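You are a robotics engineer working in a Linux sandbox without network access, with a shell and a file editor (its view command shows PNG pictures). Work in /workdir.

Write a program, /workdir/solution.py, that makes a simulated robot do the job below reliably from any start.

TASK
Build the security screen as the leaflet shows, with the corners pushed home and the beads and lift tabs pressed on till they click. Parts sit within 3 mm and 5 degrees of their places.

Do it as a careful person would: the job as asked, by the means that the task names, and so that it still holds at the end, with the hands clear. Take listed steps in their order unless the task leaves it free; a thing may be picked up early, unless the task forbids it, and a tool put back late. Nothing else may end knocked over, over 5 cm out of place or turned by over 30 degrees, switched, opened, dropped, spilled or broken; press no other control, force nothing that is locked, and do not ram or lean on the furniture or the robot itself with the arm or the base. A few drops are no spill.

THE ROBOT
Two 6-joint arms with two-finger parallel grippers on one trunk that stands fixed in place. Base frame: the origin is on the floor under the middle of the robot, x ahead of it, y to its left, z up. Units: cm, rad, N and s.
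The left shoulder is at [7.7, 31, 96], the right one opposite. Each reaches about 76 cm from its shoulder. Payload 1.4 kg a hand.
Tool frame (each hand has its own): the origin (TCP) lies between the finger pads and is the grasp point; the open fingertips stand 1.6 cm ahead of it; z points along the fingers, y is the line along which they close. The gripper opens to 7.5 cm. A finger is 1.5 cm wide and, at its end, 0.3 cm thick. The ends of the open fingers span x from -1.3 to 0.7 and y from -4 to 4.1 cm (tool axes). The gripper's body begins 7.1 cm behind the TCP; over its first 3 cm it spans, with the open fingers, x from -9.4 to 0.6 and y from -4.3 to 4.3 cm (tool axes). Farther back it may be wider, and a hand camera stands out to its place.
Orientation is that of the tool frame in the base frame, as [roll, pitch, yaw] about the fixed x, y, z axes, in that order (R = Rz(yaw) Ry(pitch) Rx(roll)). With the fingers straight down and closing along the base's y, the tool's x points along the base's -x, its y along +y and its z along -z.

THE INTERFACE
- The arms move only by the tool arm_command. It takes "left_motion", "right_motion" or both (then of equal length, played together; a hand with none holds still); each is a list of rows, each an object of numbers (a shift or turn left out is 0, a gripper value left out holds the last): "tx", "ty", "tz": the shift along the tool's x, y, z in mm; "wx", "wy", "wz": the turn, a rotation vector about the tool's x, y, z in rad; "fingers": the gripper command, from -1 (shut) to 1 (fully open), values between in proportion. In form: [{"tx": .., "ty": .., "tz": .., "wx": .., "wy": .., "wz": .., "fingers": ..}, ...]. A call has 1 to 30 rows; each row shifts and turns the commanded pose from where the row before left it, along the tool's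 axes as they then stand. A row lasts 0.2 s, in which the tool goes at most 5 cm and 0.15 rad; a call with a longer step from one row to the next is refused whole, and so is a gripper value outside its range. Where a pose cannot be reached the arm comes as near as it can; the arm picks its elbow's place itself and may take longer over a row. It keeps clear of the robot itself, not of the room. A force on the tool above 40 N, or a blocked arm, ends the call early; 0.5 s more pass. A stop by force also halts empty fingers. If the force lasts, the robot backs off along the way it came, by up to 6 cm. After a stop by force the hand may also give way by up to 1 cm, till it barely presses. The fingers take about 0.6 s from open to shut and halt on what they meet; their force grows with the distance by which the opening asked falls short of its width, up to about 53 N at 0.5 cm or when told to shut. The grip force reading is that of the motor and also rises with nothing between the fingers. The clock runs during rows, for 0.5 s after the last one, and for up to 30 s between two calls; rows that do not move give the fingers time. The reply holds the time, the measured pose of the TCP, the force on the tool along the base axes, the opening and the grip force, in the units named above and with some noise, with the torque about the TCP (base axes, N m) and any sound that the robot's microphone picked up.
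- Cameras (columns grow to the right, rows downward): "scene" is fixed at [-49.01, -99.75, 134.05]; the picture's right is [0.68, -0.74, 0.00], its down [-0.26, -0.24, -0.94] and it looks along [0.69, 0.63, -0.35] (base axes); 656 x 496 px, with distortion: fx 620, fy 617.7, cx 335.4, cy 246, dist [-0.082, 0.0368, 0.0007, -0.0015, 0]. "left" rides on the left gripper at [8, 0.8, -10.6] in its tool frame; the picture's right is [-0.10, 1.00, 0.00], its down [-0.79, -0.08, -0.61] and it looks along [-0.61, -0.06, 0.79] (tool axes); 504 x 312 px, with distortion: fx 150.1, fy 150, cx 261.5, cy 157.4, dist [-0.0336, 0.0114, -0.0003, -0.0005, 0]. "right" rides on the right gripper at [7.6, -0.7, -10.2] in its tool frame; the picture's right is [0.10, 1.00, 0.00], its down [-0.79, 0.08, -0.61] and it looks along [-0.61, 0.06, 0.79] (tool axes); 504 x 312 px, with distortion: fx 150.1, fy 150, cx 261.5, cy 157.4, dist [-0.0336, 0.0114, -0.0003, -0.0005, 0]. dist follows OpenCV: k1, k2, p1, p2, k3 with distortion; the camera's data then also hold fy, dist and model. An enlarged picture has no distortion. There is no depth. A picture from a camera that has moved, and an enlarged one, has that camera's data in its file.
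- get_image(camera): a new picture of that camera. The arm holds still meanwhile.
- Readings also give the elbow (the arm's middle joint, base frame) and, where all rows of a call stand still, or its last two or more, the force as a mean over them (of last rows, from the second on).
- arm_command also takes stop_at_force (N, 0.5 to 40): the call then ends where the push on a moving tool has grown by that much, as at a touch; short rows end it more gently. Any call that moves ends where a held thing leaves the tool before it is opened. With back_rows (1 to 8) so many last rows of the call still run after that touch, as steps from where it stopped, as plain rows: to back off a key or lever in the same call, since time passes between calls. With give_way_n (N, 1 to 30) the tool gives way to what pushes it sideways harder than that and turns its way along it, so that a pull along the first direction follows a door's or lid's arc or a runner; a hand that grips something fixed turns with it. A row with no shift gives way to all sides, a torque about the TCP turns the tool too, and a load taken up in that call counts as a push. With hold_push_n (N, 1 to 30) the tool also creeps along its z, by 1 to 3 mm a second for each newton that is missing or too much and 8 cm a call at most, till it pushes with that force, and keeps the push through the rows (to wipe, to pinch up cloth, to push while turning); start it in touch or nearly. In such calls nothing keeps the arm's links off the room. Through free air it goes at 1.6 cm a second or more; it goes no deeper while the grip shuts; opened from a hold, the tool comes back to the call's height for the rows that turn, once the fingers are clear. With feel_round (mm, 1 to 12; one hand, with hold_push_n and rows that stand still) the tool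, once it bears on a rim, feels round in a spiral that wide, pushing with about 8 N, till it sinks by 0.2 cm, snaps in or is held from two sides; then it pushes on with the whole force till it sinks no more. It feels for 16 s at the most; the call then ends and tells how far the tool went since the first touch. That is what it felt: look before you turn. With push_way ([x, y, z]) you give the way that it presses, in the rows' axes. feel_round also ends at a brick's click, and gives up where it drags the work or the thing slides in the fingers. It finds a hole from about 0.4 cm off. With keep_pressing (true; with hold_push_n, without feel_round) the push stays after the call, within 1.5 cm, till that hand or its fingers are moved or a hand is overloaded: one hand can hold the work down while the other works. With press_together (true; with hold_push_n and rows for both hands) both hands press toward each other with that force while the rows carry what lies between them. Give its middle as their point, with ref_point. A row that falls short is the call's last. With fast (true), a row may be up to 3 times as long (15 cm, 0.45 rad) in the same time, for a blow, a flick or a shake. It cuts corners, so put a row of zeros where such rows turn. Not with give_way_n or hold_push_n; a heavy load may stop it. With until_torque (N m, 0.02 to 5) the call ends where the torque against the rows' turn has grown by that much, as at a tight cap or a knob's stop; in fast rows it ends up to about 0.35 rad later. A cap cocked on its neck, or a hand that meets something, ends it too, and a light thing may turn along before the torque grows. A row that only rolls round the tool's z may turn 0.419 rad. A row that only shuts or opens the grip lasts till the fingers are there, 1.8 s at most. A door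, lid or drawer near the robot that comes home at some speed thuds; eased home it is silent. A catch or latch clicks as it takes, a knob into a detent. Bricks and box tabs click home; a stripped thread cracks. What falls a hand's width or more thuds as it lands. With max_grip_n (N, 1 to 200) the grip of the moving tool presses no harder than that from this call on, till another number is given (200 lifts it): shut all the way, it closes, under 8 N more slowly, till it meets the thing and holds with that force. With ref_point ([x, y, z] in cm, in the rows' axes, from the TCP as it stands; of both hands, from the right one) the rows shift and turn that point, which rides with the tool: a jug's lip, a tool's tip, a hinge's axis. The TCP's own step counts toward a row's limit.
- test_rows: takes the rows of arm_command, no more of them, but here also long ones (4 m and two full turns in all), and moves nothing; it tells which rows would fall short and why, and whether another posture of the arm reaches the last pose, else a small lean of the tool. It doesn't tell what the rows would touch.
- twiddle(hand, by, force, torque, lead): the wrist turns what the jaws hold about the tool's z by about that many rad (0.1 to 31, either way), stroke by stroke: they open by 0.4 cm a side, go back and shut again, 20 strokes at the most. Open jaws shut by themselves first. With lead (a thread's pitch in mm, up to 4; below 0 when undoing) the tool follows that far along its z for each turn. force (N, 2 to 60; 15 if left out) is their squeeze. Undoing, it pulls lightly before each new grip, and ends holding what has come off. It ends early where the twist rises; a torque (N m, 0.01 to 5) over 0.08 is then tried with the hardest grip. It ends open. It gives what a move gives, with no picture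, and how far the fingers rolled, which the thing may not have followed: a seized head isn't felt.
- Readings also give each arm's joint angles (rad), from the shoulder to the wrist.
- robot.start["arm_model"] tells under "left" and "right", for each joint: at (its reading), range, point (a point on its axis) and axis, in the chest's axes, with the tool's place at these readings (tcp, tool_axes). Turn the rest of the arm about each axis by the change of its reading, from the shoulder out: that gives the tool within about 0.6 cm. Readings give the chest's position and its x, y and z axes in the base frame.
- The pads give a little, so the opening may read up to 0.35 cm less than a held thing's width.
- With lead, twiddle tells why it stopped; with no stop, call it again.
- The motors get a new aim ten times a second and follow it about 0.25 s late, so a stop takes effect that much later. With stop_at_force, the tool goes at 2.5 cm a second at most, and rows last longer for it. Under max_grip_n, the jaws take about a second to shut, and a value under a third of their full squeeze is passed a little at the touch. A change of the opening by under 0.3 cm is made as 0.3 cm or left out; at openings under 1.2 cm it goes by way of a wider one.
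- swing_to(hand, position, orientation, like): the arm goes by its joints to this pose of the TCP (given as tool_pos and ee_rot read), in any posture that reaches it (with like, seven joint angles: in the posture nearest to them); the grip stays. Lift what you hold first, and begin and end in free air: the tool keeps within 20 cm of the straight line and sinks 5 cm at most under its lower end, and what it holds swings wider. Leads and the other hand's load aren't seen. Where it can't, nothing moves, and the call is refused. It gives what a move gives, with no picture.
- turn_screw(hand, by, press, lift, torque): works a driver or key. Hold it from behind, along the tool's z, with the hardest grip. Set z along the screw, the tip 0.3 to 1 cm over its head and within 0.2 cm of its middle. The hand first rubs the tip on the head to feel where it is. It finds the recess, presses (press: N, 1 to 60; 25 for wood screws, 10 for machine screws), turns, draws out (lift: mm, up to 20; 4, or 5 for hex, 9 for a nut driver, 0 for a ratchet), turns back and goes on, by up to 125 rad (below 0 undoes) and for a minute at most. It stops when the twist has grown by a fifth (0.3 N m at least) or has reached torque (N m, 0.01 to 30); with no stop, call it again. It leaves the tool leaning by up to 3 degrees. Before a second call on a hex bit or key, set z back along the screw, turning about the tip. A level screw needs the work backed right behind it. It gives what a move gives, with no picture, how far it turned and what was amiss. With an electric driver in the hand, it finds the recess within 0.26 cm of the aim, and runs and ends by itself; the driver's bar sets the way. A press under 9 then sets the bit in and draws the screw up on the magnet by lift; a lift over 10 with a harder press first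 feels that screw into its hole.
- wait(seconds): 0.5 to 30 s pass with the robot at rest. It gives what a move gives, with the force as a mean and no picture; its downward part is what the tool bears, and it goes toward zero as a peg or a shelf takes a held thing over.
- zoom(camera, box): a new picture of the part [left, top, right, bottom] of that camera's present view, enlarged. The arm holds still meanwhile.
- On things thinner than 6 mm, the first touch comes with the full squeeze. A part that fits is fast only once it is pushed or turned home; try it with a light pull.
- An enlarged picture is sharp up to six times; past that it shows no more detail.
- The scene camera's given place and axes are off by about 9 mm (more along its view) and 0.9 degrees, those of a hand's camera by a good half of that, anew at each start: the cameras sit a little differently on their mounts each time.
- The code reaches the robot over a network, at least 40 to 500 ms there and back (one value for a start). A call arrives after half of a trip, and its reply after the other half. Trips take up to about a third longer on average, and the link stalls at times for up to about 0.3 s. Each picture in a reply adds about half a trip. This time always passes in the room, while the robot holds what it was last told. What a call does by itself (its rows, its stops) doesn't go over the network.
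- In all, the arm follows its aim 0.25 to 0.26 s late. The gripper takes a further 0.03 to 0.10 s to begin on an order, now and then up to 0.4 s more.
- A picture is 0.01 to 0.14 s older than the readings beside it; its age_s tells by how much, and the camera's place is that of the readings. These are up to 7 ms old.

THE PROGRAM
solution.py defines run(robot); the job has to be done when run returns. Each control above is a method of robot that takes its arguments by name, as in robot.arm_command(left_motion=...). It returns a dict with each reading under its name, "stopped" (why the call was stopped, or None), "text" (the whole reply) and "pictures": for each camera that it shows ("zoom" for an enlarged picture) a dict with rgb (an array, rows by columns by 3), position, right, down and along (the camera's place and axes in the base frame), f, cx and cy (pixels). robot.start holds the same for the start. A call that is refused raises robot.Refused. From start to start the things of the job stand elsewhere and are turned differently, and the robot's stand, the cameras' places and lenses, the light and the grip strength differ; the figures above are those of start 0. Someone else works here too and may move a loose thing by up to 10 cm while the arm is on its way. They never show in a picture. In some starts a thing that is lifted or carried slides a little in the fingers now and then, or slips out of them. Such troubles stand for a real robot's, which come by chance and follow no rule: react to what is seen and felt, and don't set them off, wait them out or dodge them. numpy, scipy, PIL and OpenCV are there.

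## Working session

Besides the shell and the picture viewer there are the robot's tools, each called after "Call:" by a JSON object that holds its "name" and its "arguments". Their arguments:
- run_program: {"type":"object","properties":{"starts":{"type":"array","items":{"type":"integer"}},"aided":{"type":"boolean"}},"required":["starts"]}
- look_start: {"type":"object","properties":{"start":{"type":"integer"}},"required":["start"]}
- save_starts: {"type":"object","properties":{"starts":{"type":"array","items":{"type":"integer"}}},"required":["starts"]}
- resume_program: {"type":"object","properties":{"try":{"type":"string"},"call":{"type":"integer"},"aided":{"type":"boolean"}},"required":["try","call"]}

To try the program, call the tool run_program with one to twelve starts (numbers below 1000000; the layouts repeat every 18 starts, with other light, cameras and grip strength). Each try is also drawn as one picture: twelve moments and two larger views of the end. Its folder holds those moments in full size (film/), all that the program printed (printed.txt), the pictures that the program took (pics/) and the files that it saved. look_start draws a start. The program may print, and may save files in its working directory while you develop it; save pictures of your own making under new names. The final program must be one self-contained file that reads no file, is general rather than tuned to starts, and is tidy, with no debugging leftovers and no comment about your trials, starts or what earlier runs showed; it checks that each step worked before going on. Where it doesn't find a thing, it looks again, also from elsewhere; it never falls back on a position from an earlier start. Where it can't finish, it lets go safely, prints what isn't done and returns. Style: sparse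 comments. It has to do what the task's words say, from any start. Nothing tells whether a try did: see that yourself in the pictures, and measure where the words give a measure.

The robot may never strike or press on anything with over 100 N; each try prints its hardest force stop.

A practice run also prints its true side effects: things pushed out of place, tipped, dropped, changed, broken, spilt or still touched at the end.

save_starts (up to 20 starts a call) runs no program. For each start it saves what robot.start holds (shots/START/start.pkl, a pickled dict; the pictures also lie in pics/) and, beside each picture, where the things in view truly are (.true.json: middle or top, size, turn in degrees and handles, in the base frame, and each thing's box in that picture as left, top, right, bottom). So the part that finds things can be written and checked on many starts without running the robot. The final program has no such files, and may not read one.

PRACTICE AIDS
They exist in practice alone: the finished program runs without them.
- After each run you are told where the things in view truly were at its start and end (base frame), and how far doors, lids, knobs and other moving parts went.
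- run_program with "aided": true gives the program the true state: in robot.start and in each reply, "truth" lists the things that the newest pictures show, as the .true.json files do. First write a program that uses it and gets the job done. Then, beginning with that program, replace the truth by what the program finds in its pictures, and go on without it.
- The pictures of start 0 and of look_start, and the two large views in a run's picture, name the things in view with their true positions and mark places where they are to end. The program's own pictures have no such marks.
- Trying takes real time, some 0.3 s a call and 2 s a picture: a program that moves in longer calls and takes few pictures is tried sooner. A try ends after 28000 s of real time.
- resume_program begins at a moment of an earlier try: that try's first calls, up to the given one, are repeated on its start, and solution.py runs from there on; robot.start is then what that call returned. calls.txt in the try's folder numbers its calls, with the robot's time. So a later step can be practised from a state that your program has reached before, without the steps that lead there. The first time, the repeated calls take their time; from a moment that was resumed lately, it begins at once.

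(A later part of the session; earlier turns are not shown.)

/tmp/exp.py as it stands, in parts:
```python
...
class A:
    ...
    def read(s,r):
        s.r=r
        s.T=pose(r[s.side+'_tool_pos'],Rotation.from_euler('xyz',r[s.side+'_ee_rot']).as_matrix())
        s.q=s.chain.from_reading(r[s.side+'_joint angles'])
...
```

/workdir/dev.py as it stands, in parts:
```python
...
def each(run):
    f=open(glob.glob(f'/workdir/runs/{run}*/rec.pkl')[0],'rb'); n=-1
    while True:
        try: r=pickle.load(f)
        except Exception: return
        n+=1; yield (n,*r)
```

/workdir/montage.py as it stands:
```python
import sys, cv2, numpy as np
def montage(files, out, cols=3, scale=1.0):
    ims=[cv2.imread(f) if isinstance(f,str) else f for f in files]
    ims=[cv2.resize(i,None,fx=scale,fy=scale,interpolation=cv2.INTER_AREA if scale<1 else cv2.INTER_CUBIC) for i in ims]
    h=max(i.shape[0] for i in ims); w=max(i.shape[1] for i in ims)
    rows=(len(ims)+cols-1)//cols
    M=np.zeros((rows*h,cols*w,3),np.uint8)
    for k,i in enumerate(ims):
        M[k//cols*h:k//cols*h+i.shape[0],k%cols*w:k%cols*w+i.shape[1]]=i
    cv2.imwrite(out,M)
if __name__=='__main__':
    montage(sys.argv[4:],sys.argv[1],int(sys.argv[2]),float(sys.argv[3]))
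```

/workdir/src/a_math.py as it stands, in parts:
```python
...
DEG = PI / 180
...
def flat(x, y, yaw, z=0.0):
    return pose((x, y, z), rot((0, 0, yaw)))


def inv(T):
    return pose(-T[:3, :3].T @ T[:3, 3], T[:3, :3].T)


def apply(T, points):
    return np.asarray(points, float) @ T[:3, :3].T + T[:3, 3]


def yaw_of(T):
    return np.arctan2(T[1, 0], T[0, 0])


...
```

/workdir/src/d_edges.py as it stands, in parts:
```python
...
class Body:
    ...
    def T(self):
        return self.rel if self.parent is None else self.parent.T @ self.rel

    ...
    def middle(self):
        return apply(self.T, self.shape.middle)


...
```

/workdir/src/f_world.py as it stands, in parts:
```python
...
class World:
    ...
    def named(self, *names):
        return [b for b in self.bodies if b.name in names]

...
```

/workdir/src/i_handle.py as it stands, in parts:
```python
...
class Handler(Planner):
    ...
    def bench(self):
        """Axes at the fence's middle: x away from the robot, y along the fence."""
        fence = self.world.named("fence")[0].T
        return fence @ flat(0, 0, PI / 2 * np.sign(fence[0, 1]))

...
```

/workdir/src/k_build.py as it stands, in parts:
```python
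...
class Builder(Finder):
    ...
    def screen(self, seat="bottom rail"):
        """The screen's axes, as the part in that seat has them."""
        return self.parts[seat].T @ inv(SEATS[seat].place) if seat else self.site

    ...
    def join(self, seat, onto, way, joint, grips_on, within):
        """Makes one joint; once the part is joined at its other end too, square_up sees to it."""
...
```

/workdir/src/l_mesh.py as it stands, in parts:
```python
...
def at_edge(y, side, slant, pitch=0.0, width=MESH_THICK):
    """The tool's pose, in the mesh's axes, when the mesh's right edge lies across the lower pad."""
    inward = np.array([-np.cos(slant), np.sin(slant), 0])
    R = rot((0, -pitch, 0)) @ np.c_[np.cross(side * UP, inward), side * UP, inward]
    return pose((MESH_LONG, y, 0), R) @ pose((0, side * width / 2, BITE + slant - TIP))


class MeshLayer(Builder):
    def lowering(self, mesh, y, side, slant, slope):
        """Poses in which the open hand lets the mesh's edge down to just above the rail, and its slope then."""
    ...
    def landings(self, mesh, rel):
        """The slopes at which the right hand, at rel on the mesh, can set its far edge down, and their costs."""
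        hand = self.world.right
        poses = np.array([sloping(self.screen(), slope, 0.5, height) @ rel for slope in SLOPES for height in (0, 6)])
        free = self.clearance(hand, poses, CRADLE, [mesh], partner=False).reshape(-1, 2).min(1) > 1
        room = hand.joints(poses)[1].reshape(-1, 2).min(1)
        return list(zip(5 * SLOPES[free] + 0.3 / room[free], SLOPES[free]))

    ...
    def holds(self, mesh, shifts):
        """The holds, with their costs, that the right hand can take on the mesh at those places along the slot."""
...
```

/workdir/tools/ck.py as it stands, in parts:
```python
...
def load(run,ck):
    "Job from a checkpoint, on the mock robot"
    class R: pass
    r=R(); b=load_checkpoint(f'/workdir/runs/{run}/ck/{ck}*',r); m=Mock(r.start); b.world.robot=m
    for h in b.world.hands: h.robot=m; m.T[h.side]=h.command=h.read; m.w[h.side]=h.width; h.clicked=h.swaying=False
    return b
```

```bash
cd /workdir && cat tools/ck.py; ls runs/031_start95/ck | tail -12; cat > /tmp/a.py <<'E'
exec(open('/workdir/tools/ck.py').read())
b=load('031_start95','0868_fail')
if isinstance(b,tuple): b=b[0]
w=b.world; mesh=w.named('mesh')[0]
print(mesh.T.round(2), b.screen()[:3,3], b.bench[:3,3])
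spare = 5.8 - apply(inv(mesh.T), w.named("stand")[0].middle)[0]
for sh in ([0],[spare],[0,spare]):
    H=b.holds(mesh,sh); print(sh,[(h[0],h[1],round(h[2]/DEG)) for c,h in H])
    for c,h in H: print('   ',h[0],h[1],round(h[2]/DEG),[(round(s/DEG),bool(b.lowering(mesh,*h,s))) for c,s in b.landings(mesh,at_edge(*h))][:4]) if b.landings(mesh,at_edge(*h)) else 0
E
python3 /tmp/a.py 2>&1 | cut -c1-400 | head -50
```

```text
exec(open('/workdir/mock.py').read())
def load(run,ck):
    "Job from a checkpoint, on the mock robot"
    class R: pass
    r=R(); b=load_checkpoint(f'/workdir/runs/{run}/ck/{ck}*',r); m=Mock(r.start); b.world.robot=m
    for h in b.world.hands: h.robot=m; m.T[h.side]=h.command=h.read; m.w[h.side]=h.width; h.clicked=h.swaying=False
    return b
0899_fail.pkl
0899_s12.pkl
0913_fail.pkl
0913_s12.pkl
0926_fail.pkl
0926_s12.pkl
0940_fail.pkl
0940_s12.pkl
0953_fail.pkl
0953_s12.pkl
0965_fail.pkl
0965_s12.pkl
[[ -0.97  -0.     0.23  39.18]
 [ -0.23  -0.02  -0.97 -30.16]
 [  0.01  -1.     0.02  82.89]
 [  0.     0.     0.     1.  ]] [38.99 40.99 74.  ] [35.19 12.02 74.  ]
[0] [(-6.8, -1, 40), (-6.8, -1, 48), (-6.8, -1, 56), (-6.8, -1, 64), (-6.8, -1, 72), (-6.8, -1, 80), (-4, -1, 56)]
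[np.float64(5.8601265750577545)] [(-6.8, -1, 24), (-6.8, -1, 32), (-6.8, -1, 40), (-6.8, -1, 48), (-6.8, -1, 56), (-6.8, -1, 64), (-6.8, -1, 72), (-6.8, -1, 80), (-4, -1, 32), (-4, -1, 40), (-4, -1, 56)]
[0, np.float64(5.8601265750577545)] [(-6.8, -1, 40), (-6.8, -1, 48), (-6.8, -1, 56), (-6.8, -1, 64), (-6.8, -1, 72), (-6.8, -1, 80), (-4, -1, 56)]
```

```bash
cd /workdir && grep -n '"fence"\|"leaflet"' src/c_shapes.py | cut -c1-220; cat > /tmp/a.py <<'E'
exec(open('/workdir/tools/ck.py').read())
import glob
out=[]
for f in sorted(glob.glob('/workdir/runs/0[23]*/ck/*found*')):
    run=f.split('/')[3]
    try: b=load(run,f.split('/')[-1][:-4])
    except Exception as e: continue
    out.append((run[9:],*b.bench[:2,3].round(0),round(yaw_of(b.bench)/DEG)))
print(sorted({o[0]:(int(o[2]),int(o[1]),o[3]) for o in out}.values()))
b=load('031_start95','0868_fail')
w=b.world; mesh=w.named('mesh')[0]
print([ (x.name,x.middle.round(0)) for x in w.named('leaflet','fence','stand')])
base={s:p.rel for s,p in b.parts.items()}
for yaw in (0,-15,15):
  for dx in (-2,1,4):
    row=[]
    for dy in (2,0,-2,-4,-6):
        M=flat(39+dx,41+dy,yaw*DEG)@inv(flat(39,41,0))
        for s,p in b.parts.items(): p.rel=M@base[s]
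        row.append([max([sl for sl in range(0,81,8) if b.landings(mesh,at_edge(y,-1,sl*DEG))],default=-1) for y in (-6.8,-4,-1)])
    print(yaw,39+dx,row)
E
python3 /tmp/a.py 2>&1 | cut -c1-1200 | head -50
```

```text
113:    "fence": Shape(plate((-9.5, 9.5), (-1.1, 1.1), 0.4), *[peg(x, 0, 0.35, 0.4, 0.6) for x in (-7.5, 0, 7.5)]),
115:    "leaflet": Shape(Solid([(x, y, z) for y in (-21, 21) for x, z in ((0, 0), (9.65, 26.5), (19.3, 0))])),
[(-8, 35, 0), (-8, 35, 0), (-8, 35, 0), (-8, 40, 0), (-8, 40, 0), (-8, 40, 0), (-3, 30, 0), (-3, 30, 0), (-3, 30, 0), (-3, 35, 0), (-3, 35, 0), (-3, 35, 0), (-3, 40, 0), (-3, 40, 0), (-3, 40, 0), (-3, 40, 0), (-3, 40, 0), (-3, 40, 1), (2, 35, 0), (2, 35, 0), (2, 35, 0), (2, 35, 0), (2, 35, 0), (2, 35, 0), (2, 35, 0), (2, 40, 0), (2, 40, 0), (2, 40, 0), (2, 40, 0), (2, 40, 0), (2, 40, 0), (2, 40, 0), (2, 40, 0), (2, 40, 0), (2, 40, 0), (2, 40, 0), (7, 35, 0), (7, 35, 0), (7, 35, 0), (7, 35, 0), (7, 35, 0), (7, 35, 0), (7, 35, 0), (7, 35, 0), (7, 35, 0), (7, 40, 0), (7, 40, 0), (7, 40, 0), (12, 35, 0), (12, 35, 0), (12, 35, 0), (12, 35, 0), (12, 35, 0), (70, 37, 89)]
[('fence', array([35., 12., 74.])), ('leaflet', array([81., 15., 87.])), ('stand', array([ 39., -30.,  76.]))]
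0 37 [[8, 16, 24], [8, 24, 32], [8, 24, 32], [16, 24, 40], [16, 32, 40]]
0 40 [[16, 24, 40], [24, 32, 40], [24, 32, 48], [24, 40, 48], [32, 40, 56]]
0 43 [[24, 40, 48], [32, 40, 48], [32, 48, 56], [40, 48, 64], [40, 56, 72]]
-15 37 [[-1, -1, 8], [-1, 0, 8], [-1, 0, 8], [-1, 0, 16], [-1, 8, 16]]
-15 40 [[-1, 0, 16], [0, 8, 16], [0, 8, 16], [0, 16, 24], [8, 16, 24]]
-15 43 [[0, 16, 32], [8, 16, 32], [8, 16, 32], [8, 24, 40], [16, 24, 40]]
15 37 [[32, 40, 48], [40, 40, 56], [40, 48, 56], [40, 48, 56], [48, 56, 64]]
15 40 [[40, 56, 56], [40, 56, 64], [48, 56, 72], [56, 64, 72], [56, 64, 72]]
15 43 [[56, 64, 56], [56, 64, 64], [64, 72, 72], [64, 72, 72], [64, 72, 72]]
```

View /workdir/runs/031_start95/film.png

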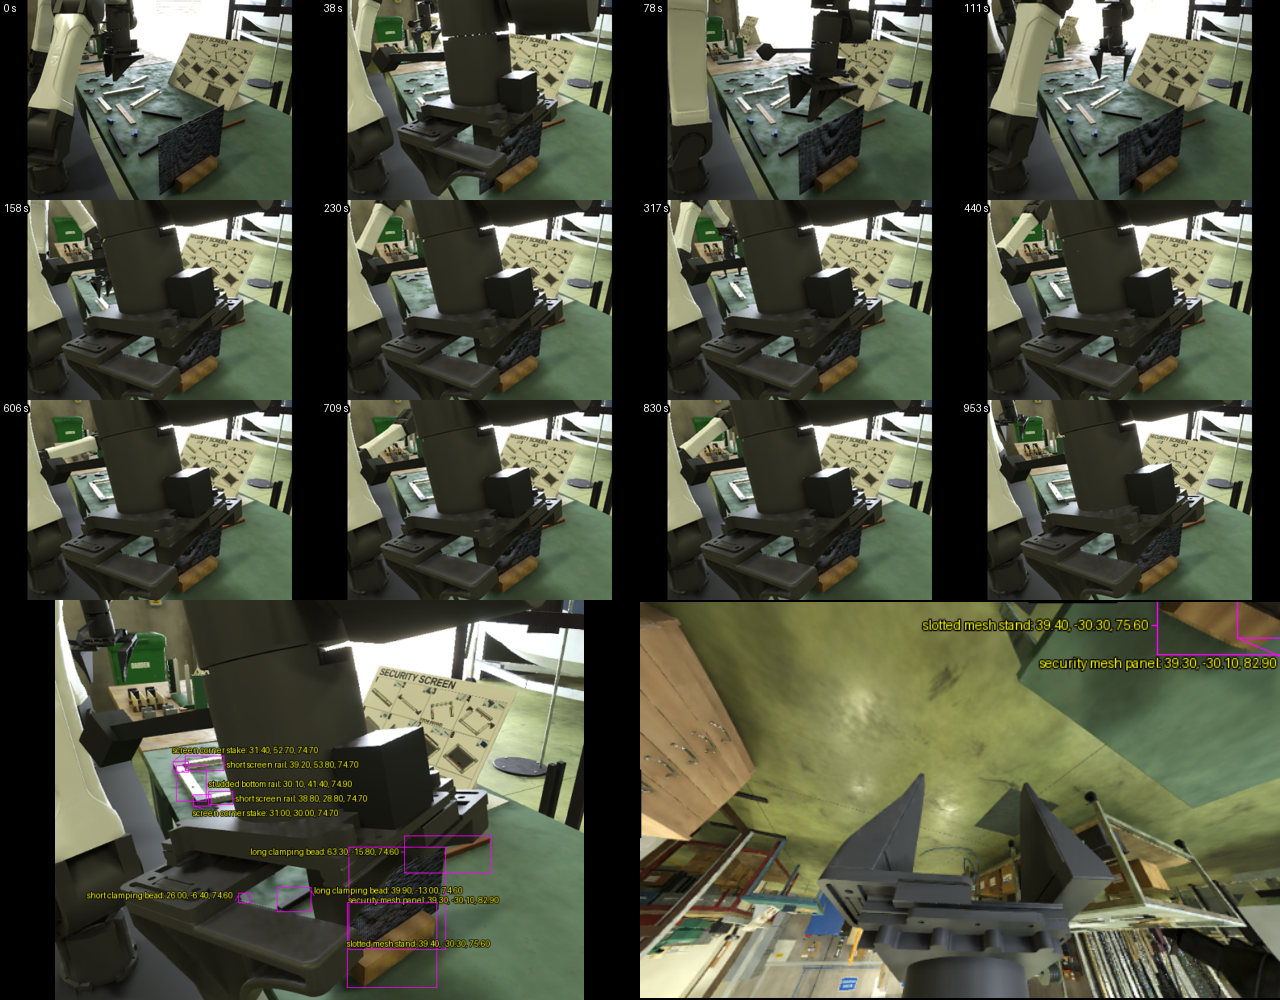

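```bash
cd /workdir && cat > tools/stop.py <<'E'
exec(open('/workdir/dev.py').read())
for run in sys.argv[1:]:
    for n,name,k,r in each(run):
        if r.get('stopped') or 'out of reach' in r.get('text',''):
            s=[x for x in k if 'motion' in x][0][:-7]
            print(run,n,s,len(k[s+'_motion']),r['stopped'],[l for l in r['text'].split('\n') if 'reach' in l or 'sound' in l][:2],r[s+'_tool_pos'],r[s+'_joint angles'],r[s+'_width'])
E
python3 tools/stop.py 031_start{90,93,97} 030_start78 | cut -c1-420; tools/lg 031_start91 755 860 'slide plays|view gaps|push_in|pick' 175 | head -22; for s in 85 90 91 97 88; do tools/lg 031_start$s 0 3000 'STEP 1[1235] |view gaps|overhang|push_in' 120 | grep -A12 'STEP 13' | grep -v STEP | head -6; done
```

```text
031_start90 1229 left 5 stopped in row 5 (left hand): the held thing left the tool; the commanded pose is now the measured one [] [33.26, -22.43, 80.34] [1.086, 1.138, 0.0, 0.82, 0.661, 1.552, 0.007] 0.0
031_start90 2203 left 4 stopped in row 4 (left hand): the held thing left the tool; the commanded pose is now the measured one [] [31.8, -6.67, 79.74] [0.997, 0.956, 0.0, 1.147, 0.998, 1.557, -0.476] 0.0
031_start93 686 right 1 None ['right hand out of reach, approached as far as the arm can: row 1 (row 1: the arm would meet the other arm; short by 0.3 cm and 0.0 rad)'] [34.68, 14.11, 101.67] [1.045, 0.691, 0.0, 0.815, 1.065, 1.857, 0.496] 7.49
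031_start97 373 left 5 stopped in row 5 (left hand): the held thing left the tool; the commanded pose is now the measured one [] [42.29, 58.16, 79.48] [-0.63, 0.93, 0.0, 1.201, 0.899, 1.534, -0.473] 0.0
030_start78 495 left 1 stopped in row 1 (left hand): the force on the tool passed its limit at 40 N (the readings are from after the stop); the commanded pose is now the measured one [] [58.36, 3.98, 75.74] [0.337, 1.47, 0.0, 0.36, 0.984, 0.934, -0.838] 3.33
[762 812] view gaps [-0.02 0.04 0.01 0. 4.44 -0.02 4.26 -0.03] skew 0.78 [np.float64(-0.93), np.float64(-0.79)]
[762 812] push_in top rail
[762 812] pick left <top rail [55.1 35. ]> grip(w2.0 c0.0 at [0. 0. 2.] tilt 0) 0
[785 840] slide plays [2.66 -0.26 -0.17 2.83 -0.25 -0.25] moved 0.00 wig 0 stride 0.21 err [0.21 -0.17 0.05 -0.08 -0.39 0.19] push [0.16 0.46 -1.03]
[789 842] slide plays [2.63 -0.27 -0.17 2.81 -0.25 -0.33] moved 0.01 wig 0 stride 0.18 err [0.17 -0.21 -0.05 0.07 -0.24 0.2 ] push [-0. 0.39 -0.95]
[793 844] slide plays [2.63 -0.22 -0.17 2.83 -0.22 -0.49] moved 0.01 wig 0 stride 0.00 err [-0.14 0.26 -0.07 -0.16 0.12 -0.12] push [-0.05 0.32 -0.31]
[797 846] slide plays [2.61 0.35 0.28 2.64 0.31 -0.22] moved 0.14 wig 0 stride 0.16 err [0.21 0.29 0.01 -0.14 -0.15 -0.19] push [0.03 0.26 -0.52]
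[801 847] slide plays [2.62 0.35 0.27 2.63 0.3 -0.25] moved -0.05 wig 0 stride 0.17 err [0.03 0.14 0.01 0.09 -0.16 0.23] push [-0.06 0.13 -0.25]
[805 849] slide plays [2.32 0.32 -0.5 2.62 0.24 -0.84] moved 0.13 wig 0 stride -0.13 err [-0.12 0.05 -0.03 0.05 -0.18 0.15] push [-0.35 0.1 -0.2 ]
[809 851] slide plays [2.38 0.14 -0.27 2.62 -0.11 -0.89] moved -0.01 wig 0 stride 0.30 err [0.26 0.03 0.02 0.08 -0.58 0.26] push [-0.52 0.03 -0.04]
[813 853] slide plays [2.33 0.14 -0.22 2.58 -0.21 -1.03] moved 0.04 wig 0 stride 0.30 err [-0.04 -0.01 -0.03 -0.04 0.28 0.08] push [-0.27 0.19 -0.29]
[817 854] slide plays [2.12 0.19 0.29 2.19 -0.23 -0.78] moved 0.34 wig 0 stride 0.30 err [0.25 -0.06 -0.03 0.09 -0.25 -0.04] push [-0.32 0.08 -0.16]
[821 856] slide plays [2.1 0.22 0.36 2.18 -0.24 -0.84] moved 0.05 wig 0 stride 0.30 err [0.24 0. -0. 0.08 -0.53 -0.17] push [-0.71 -0.03 0.11]
[825 858] slide plays [2.12 0.22 0.59 2.14 -0.24 -0.78] moved 0.06 wig 0 stride 0.30 err [0.19 -0.01 0.02 -0.04 -0.68 -0.06] push [-1.15 0.04 0.13]
[829 859] slide plays [2.08 0.22 0.55 2.12 -0.26 -0.88] moved 0.11 wig 1 stride 0.30 err [-0.07 0.04 -0.01 0.09 0.14 -0.13] push [-0.79 -0.05 0.01]
[833 861] slide plays [2.03 0.03 0.53 2.11 -0.13 -1.16] moved 0.37 wig -1 stride 0.30 err [0.25 -0.08 0.01 0.14 -0.32 0.07] push [-0.86 -0.09 0.07]
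[837 863] slide plays [2.06 0.06 0.5 2.13 -0.19 -0.99] moved 0.05 wig 0 stride 0.30 err [0.13 -0.04 -0.01 0.03 -0.29 -0.17] push [-1.11 -0.1 0.21]
[841 865] slide plays [2.09 0.08 0.75 2.13 -0.19 -0.83] moved 0.17 wig 1 stride 0.30 err [-0.08 0.02 0. 0.15 -0.18 -0.21] push [-1.38 -0.28 0.41]
[845 867] slide plays [2.05 -0.01 0.7 2.15 -0.11 -1.11] moved 0.38 wig -1 stride 0.30 err [-0.03 -0.05 -0.01 0.03 0.2 -0.24] push [-1.16 -0.16 0.21]
[849 868] slide plays [2.01 -0.03 0.89 2.1 -0.09 -0.97] moved 0.33 wig 1 stride 0.30 err [-0.01 0.01 -0. 0.06 0.13 -0.39] push [-1.14 -0.19 0.14]
[875 811] view gaps [0.01 -0.01 0.34 0.01 0.43 0.05 -0.06 -0.03] skew -0.37 [np.float64(-0.05), np.float64(0.01)]
[883 811] overhang [0. 0. 0.] [0. 0. 0. 0. 0. 0. 0. 0.]
[909 833] view gaps [0.02 -0.03 0.33 -0. 0.4 0.07 -0.07 -0.03] skew -0.38 [np.float64(-0.01), np.float64(0.0)]
[909 833] push_in top rail
[980 883] view gaps [0.03 -0.01 0.31 0.01 -0.02 0.08 -0.06 -0.01] skew -0.04 [np.float64(-0.02), np.float64(0.01)]
[980 883] push_in right rail
[857 966] view gaps [0.06 -0. 0. -0.01 0.35 0.08 -0.04 -0.03] skew -0.21 [np.float64(-0.01), np.float64(0.0)]
[865 966] overhang [0. 0. 0.] [0. 0. 0. 0. 0. 0. 0. 0.]
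[891 996] view gaps [0.07 -0. 0.01 -0.01 0.37 0.09 -0.03 -0.03] skew -0.21 [np.float64(-0.0), np.float64(0.0)]
[891 996] push_in top rail
[964 1059] view gaps [0.13 0. 0.03 0. -0.02 0.04 -0.02 -0.02] skew 0.03 [np.float64(-0.03), np.float64(0.0)]
[964 1059] push_in left rail
[1151 1164] view gaps [0.08 -0.01 0.33 0.02 0.55 0.1 0.01 0.23] skew -0.25 [np.float64(-0.02), np.float64(0.01)]
[1159 1164] overhang [0. 0. 0.] [0. 0. 0. 0. 0. 0. 0. 0.]
[1188 1191] view gaps [0.11 0. 0.33 0.02 0.56 0.11 0.04 0.24] skew -0.23 [np.float64(-0.01), np.float64(0.01)]
[1188 1191] push_in top rail
[1266 1244] view gaps [0.11 -0.01 0.36 -0. -0.05 0.06 -0.05 0.23] skew -0.01 [np.float64(-0.01), np.float64(0.02)]
[1266 1244] push_in right rail
[1112 1034] view gaps [0.12 0.01 -0.01 0.05 0.05 0.07 -0.03 -0.02] skew 0.07 [np.float64(-0.02), np.float64(-0.01)]
[1123 1039] overhang [0. 0. 0.] [0. 0. 0. 0. 0. 0. 0. 0.]
[1150 1061] view gaps [0.11 0.01 -0. -0. 0.04 0.1 -0.01 -0.04] skew 0.04 [np.float64(-0.0), np.float64(-0.0)]
[1150 1061] push_in bottom rail
[1234 1119] view gaps [0.16 -0. -0. 0.01 -0.04 0.06 -0.06 -0.03] skew -0.09 [np.float64(-0.02), np.float64(-0.0)]
[1234 1119] push_in left rail
[878 946] view gaps [0.02 -0. 0.27 0. 0.09 0.03 -0.03 0.01] skew -0.28 [np.float64(0.0), np.float64(0.03)]
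[886 946] overhang [0. 0. 0.] [0. 0. 0. 0. 0. 0. 0. 0.]
[917 979] view gaps [0.02 -0.01 0.29 -0. 0.09 0.04 -0.02 0.02] skew -0.27 [np.float64(0.0), np.float64(0.02)]
[917 979] push_in right rail
[977 1027] view gaps [0. 0.02 0. -0.02 0.14 0.01 -0.06 -0.03] skew 0.02 [np.float64(0.01), np.float64(-0.01)]
[977 1027] push_in top rail
```

```bash
cd /workdir && cat > /tmp/a.py <<'E'
exec(open('/workdir/dev.py').read())
for run in sys.argv[1:]:
    seg={'left':[], 'right':[]}; out=[]
    for n,name,k,r in each(run):
        if name!='arm_command' or 'left_width' not in r: continue
        for s in seg:
            if r[s+'_grasp_force']>15 and 0.7<r[s+'_width']<2.2: seg[s].append(r[s+'_width'])
            elif seg[s]:
                if len(seg[s])>4: out.append((s[0],np.median(seg[s]),np.std(seg[s][:6]),seg[s][0]))
                seg[s]=[]
    rails=[o[1] for o in out if o[1]>1.8]
    print(run[4:],'rails %.2f-%.2f'%(min(rails),max(rails)),'sd %.3f'%np.median([o[2] for o in out]),' '.join('%s%.2f'%o[:2] for o in out if o[1]<1.3))
E
python3 /tmp/a.py 031_start{85,86,87,88,90,91,92,93,94,97} 030_start{67,69,72}; grep -n "bead" src/c_shapes.py | cut -c1-200; ls runs/031_start90/ov | awk -F_ '$1>1255 && $1<1300' | tr '\n' ' '
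```

```text
start85 rails 1.91-1.94 sd 0.000 l1.02 l0.98 l1.01 r1.02 l1.01 r1.02 l1.01
start86 rails 1.91-1.93 sd 0.000 r1.02 l0.99 l0.99 r1.02 l0.99 r0.99 l0.99
start87 rails 1.91-1.94 sd 0.000 l0.99 r1.01 l0.99 r1.01 l0.99 r1.01 l0.99
start88 rails 1.89-1.92 sd 0.000 l0.96 r1.04 l0.96 r1.04 l0.96 r1.04 l1.00
start90 rails 1.90-1.96 sd 0.000 r0.99 l0.99 l0.99 r1.02 l1.07 l1.09 l1.09 l1.05 l1.09 l1.09 l1.09 l1.07
start91 rails 1.90-1.95 sd 0.000 r1.02 l0.99 l1.02 l0.99 r1.02 l0.99 r1.02 l0.99 l1.01 l0.99
start92 rails 1.90-1.96 sd 0.000 l0.99 r1.00 l0.99 r1.02 l0.99 l0.99
start93 rails 1.90-1.94 sd 0.000 l1.02 r1.02 l1.02 l1.02 r1.02 l1.02
start94 rails 1.89-1.93 sd 0.000 l1.03 r1.03 l0.99 r1.03 l0.99 r1.03 l1.03
start97 rails 1.91-1.95 sd 0.000 l1.02 l0.99 l1.02 l0.99 r1.02 l0.99
start67 rails 1.89-1.94 sd 0.000 l1.02 l1.01 l1.02 l0.98 l1.01 l0.98 l1.01 r1.02 l0.99 l0.99 l1.01
start69 rails 1.90-1.95 sd 0.000 l1.00 r1.02 l1.00 l0.97 l1.00 l1.00 l1.00 l0.97 l1.00 l0.97 l1.00 r1.02 l0.97 r1.02 l1.00 l1.00 l1.00
start72 rails 1.92-1.96 sd 0.000 r1.02 l1.00 l1.00 r1.02 l1.02 l1.06 l1.08 l1.06 l1.08
92:def bead_shape(length):
109:    "short bead": bead_shape(16.8),
110:    "black bead": bead_shape(21.4),
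111:    "brown bead": bead_shape(21.4),
1262_l_0.jpg 1262_l_1.jpg 1262_l_2.jpg 1262_l_3.jpg 1262_l_4.jpg 1268_l_0.jpg 1268_l_1.jpg 1273_l_0.jpg 1278_l_0.jpg 1278_l_1.jpg 1282_l_0.jpg 1282_l_1.jpg 1282_l_2.jpg 1286_l_0.jpg 1286_l_1.jpg 1286_l_2.jpg 1291_l_0.jpg 1291_l_1.jpg 1291_l_2.jpg 
```

```bash
cd /workdir && sed -n 92,96p src/c_shapes.py; ls runs/031_start90/pics | head -3; ls runs/031_start90/pics | wc -l; ls runs/031_start90/ov | awk -F_ '$1>1215 && $1<1232' | tr '\n' ' '; python3 montage.py v/m.png 2 1.3 runs/031_start90/ov/{1219_l_1,1268_l_1,1228_l_0,1273_l_0,1282_l_1,1282_l_2}.jpg
```

```text
def bead_shape(length):
    section = [(a * y, 0.6 + b * z) for y, z in ((0.55, 0.5), (0.45, 0.6)) for a in (-1, 1) for b in (-1, 1)]
    return Shape(Solid([(x, *p) for x in (-length / 2, length / 2) for p in section]))


000_left.json
000_left.png
000_right.json
1950
1219_l_0.jpg 1219_l_1.jpg 1228_l_0.jpg 
```

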